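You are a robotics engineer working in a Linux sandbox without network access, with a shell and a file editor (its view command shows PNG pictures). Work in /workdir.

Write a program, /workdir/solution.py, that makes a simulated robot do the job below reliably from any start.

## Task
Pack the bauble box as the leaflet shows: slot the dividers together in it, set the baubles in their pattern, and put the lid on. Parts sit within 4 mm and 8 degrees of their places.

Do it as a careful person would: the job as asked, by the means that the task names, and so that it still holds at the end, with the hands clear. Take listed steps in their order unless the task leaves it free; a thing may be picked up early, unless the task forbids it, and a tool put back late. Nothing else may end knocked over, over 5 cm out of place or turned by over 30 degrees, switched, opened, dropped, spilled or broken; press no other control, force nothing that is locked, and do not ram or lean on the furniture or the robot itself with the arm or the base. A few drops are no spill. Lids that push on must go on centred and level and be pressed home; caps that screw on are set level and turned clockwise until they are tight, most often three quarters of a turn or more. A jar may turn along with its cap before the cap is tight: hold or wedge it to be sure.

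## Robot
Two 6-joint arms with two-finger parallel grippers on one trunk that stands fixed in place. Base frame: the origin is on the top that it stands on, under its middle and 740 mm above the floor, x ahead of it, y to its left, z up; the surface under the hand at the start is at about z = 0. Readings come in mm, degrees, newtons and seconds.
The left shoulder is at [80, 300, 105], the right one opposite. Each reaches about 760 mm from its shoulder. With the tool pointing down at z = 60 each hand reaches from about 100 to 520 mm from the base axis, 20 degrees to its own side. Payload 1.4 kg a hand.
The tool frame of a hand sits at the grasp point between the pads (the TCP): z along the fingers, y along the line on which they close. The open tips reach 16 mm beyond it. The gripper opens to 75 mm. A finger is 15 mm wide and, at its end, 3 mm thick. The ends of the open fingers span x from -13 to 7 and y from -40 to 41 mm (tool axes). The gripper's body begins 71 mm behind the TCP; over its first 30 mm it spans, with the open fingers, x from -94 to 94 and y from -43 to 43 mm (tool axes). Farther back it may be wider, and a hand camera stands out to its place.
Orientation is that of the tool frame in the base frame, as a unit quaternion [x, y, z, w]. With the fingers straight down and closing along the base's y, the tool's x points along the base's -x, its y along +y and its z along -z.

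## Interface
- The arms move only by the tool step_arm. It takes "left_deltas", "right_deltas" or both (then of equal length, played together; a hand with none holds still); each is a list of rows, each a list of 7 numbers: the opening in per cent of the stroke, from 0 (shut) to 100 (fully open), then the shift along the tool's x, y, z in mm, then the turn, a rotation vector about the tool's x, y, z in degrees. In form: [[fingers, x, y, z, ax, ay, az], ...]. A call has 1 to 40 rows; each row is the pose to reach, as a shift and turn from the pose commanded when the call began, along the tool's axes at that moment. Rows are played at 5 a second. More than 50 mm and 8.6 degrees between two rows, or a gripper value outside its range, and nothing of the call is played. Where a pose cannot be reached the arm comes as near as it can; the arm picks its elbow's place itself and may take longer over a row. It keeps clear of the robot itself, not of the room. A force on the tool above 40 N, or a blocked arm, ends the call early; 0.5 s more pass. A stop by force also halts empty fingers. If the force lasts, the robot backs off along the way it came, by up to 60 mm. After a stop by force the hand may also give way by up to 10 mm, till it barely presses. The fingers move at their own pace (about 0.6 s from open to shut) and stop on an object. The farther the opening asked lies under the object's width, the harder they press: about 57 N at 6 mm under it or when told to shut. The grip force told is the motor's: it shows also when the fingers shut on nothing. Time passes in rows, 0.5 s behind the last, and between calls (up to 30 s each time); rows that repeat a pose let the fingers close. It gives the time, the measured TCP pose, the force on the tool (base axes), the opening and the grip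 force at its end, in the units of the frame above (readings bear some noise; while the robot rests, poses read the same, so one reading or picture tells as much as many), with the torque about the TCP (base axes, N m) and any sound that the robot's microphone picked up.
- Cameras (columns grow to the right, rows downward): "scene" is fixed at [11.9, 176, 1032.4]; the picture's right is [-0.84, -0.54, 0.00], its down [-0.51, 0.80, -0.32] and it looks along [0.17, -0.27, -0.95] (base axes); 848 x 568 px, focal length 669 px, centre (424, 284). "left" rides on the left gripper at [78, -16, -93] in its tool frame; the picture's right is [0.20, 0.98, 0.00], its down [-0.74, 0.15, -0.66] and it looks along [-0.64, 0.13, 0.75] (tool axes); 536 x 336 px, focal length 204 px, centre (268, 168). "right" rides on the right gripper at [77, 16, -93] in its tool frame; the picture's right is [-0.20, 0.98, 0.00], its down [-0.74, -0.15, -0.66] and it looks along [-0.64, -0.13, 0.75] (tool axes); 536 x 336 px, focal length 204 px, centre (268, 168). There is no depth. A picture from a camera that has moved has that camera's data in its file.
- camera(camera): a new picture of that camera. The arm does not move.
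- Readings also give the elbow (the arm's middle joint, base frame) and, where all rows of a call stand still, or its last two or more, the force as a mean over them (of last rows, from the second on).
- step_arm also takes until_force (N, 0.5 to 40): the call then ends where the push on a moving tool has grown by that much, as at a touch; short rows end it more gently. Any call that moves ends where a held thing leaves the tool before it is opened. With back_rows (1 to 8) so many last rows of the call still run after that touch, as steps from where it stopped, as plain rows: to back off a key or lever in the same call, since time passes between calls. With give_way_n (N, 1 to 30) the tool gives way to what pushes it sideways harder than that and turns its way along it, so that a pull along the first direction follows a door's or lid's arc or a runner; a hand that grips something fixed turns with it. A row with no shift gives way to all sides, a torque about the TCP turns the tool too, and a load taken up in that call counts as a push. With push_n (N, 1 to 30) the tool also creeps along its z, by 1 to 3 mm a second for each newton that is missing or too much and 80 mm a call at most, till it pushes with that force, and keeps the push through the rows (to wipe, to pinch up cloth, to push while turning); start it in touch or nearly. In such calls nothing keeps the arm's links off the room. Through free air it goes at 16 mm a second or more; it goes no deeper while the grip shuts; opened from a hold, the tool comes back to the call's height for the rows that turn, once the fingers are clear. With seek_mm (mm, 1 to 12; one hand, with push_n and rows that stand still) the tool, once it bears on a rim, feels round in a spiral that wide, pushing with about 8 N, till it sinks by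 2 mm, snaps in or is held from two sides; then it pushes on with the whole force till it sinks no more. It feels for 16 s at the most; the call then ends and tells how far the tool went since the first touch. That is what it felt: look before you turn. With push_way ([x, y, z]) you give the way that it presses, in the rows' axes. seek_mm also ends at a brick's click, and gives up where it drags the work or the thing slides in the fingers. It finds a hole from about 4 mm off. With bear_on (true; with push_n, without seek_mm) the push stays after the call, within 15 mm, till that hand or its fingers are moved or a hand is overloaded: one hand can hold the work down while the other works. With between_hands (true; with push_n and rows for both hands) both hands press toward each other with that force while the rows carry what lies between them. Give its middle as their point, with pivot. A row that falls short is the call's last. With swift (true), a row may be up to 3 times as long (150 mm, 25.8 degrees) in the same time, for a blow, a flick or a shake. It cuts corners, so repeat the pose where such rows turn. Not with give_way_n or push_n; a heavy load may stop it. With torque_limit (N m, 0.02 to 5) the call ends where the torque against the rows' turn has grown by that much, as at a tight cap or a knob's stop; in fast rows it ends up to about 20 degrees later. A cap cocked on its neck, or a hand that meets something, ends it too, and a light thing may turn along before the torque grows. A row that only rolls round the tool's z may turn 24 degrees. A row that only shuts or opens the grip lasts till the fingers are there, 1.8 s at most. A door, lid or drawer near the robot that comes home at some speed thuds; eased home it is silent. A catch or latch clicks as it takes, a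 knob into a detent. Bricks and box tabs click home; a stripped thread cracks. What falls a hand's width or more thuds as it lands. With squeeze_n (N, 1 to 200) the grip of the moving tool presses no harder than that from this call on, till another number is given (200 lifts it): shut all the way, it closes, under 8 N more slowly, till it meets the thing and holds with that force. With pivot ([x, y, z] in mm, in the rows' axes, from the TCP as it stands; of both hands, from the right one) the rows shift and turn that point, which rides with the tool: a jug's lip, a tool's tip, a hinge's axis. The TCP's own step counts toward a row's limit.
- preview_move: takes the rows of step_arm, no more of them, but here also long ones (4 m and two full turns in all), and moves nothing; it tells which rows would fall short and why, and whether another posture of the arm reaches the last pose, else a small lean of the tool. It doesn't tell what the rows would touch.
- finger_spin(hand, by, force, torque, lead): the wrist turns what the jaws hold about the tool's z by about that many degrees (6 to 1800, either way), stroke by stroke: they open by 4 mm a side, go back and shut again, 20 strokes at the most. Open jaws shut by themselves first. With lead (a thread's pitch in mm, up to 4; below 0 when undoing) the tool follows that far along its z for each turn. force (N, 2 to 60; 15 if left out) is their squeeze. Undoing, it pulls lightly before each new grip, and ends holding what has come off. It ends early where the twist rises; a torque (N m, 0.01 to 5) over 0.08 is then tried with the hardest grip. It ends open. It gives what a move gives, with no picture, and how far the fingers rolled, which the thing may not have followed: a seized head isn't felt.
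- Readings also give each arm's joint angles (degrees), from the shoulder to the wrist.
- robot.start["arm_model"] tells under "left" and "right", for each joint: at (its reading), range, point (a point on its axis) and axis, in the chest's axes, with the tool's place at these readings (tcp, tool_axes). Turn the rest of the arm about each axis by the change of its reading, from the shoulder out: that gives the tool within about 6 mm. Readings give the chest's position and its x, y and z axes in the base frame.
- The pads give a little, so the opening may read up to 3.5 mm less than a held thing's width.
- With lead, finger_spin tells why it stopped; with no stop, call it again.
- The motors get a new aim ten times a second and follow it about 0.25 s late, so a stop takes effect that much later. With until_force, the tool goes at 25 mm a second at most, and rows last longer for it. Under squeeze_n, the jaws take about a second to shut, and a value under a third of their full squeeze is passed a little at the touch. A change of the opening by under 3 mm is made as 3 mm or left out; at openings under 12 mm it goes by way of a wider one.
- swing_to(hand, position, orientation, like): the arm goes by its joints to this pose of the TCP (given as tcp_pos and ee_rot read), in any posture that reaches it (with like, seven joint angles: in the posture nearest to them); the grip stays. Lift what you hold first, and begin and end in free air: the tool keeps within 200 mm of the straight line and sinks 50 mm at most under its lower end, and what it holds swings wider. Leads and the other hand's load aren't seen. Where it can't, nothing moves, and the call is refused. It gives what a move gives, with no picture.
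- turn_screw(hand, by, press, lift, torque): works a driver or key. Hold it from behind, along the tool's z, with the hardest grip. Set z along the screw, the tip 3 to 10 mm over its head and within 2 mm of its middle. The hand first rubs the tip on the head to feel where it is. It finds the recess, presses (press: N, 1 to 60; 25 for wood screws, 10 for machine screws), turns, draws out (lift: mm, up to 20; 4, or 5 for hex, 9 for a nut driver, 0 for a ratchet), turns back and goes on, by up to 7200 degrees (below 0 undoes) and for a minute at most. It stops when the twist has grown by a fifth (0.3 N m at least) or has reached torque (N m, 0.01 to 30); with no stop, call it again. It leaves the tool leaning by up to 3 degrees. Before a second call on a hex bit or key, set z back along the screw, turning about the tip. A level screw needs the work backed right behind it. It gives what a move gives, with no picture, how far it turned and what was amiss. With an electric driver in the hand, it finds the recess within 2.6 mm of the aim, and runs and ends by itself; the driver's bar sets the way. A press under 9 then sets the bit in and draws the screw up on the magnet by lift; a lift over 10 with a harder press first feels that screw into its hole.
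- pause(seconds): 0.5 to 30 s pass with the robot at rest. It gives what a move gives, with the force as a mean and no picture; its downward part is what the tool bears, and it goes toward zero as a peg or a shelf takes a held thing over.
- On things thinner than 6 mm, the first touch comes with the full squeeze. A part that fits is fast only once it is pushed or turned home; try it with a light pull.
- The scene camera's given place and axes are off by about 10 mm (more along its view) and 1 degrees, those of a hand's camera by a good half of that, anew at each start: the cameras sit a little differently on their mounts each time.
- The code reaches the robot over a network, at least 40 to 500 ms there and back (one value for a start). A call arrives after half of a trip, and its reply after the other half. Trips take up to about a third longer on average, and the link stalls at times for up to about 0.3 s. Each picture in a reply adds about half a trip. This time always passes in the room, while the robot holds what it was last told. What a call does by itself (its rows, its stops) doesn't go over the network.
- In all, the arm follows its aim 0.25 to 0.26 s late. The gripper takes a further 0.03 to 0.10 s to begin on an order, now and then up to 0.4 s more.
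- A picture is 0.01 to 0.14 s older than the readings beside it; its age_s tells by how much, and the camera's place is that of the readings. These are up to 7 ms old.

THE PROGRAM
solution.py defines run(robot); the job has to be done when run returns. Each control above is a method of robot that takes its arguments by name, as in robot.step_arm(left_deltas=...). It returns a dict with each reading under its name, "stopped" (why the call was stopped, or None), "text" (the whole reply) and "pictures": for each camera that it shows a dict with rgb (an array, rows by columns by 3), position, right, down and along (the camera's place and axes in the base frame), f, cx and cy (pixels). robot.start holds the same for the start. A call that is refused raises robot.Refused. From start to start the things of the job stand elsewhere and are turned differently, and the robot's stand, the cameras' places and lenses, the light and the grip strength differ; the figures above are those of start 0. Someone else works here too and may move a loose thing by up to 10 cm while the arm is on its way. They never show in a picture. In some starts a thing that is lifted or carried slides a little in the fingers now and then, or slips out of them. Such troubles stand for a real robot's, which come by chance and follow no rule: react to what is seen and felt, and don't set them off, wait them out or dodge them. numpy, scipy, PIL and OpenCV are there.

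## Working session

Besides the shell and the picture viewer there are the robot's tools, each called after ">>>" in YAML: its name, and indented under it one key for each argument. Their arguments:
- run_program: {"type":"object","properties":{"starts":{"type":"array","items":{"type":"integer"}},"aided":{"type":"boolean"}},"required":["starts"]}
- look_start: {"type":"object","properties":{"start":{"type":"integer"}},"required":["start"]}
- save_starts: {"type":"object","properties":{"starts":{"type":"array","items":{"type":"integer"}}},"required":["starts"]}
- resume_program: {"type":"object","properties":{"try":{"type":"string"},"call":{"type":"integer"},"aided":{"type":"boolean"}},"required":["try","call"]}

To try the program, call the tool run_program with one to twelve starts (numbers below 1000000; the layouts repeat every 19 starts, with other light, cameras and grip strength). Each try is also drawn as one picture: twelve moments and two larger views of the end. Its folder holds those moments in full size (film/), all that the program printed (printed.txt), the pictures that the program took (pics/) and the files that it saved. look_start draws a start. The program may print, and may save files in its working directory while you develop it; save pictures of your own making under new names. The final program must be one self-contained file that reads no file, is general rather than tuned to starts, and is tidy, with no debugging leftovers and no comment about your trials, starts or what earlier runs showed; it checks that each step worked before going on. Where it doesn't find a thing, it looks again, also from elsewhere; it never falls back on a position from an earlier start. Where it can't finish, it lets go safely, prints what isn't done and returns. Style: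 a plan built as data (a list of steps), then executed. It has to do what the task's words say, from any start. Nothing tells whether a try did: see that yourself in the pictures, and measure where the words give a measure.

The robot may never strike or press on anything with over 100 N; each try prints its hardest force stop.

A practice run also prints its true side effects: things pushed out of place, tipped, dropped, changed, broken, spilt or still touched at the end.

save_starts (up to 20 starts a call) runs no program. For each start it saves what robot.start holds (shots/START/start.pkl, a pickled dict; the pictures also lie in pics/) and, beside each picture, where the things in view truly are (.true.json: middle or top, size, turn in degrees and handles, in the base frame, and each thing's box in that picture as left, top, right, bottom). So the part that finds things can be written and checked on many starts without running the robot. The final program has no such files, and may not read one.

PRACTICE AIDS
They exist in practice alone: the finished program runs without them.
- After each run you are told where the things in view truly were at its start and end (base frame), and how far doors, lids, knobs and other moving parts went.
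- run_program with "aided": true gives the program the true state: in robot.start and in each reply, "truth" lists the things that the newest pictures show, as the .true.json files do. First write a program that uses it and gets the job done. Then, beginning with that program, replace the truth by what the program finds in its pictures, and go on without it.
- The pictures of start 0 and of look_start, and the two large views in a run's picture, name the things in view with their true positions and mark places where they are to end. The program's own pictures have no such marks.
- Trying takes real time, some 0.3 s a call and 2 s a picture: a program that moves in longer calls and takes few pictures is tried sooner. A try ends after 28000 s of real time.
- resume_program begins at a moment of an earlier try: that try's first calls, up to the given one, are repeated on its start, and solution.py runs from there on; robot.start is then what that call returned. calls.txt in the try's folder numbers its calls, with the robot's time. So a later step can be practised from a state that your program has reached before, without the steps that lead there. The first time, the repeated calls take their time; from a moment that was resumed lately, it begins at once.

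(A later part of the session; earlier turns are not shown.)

View /workdir/runs/064_start346/film.png

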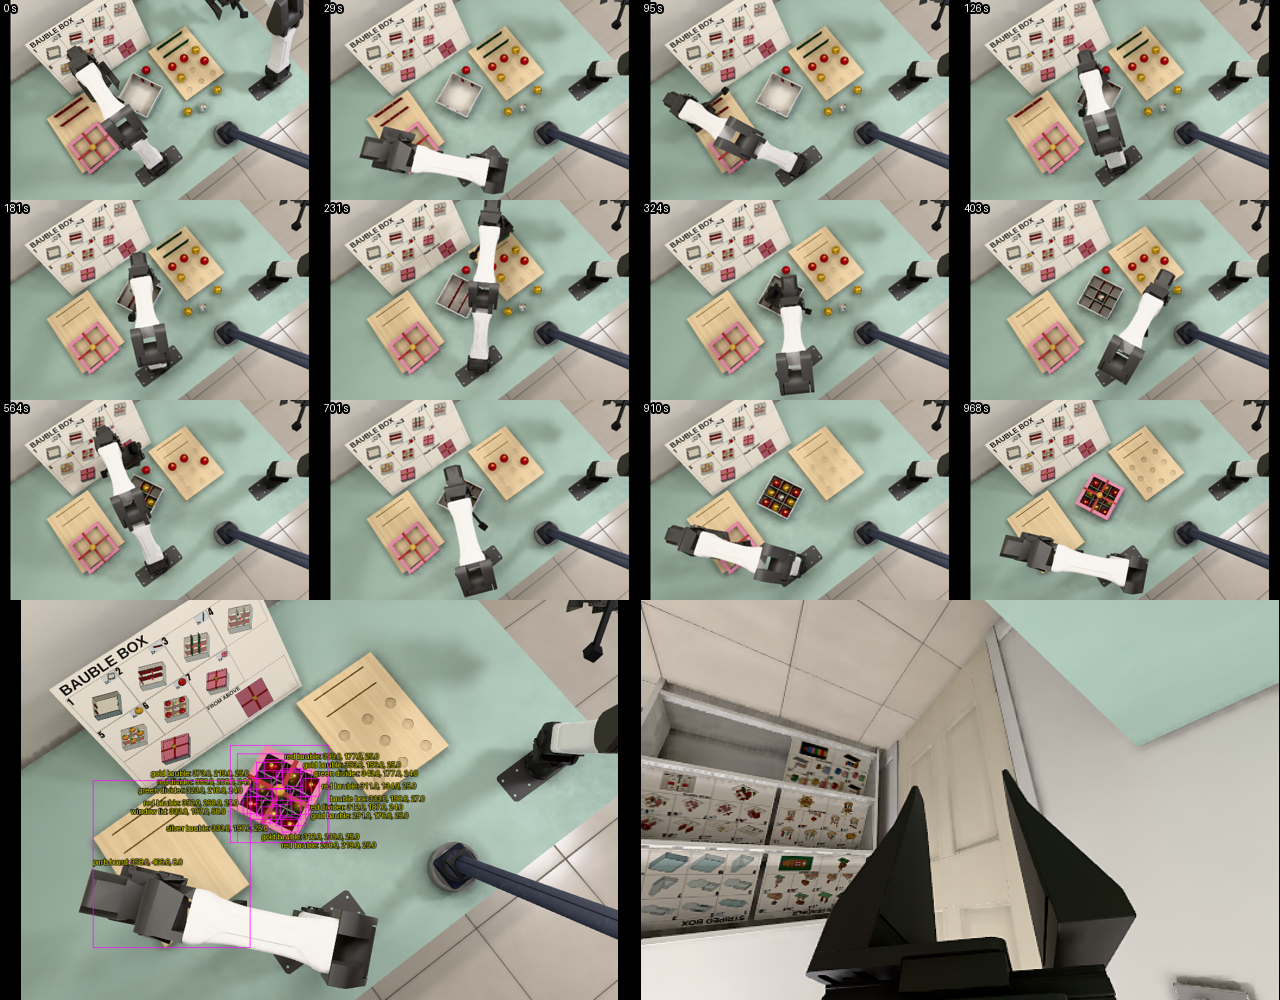

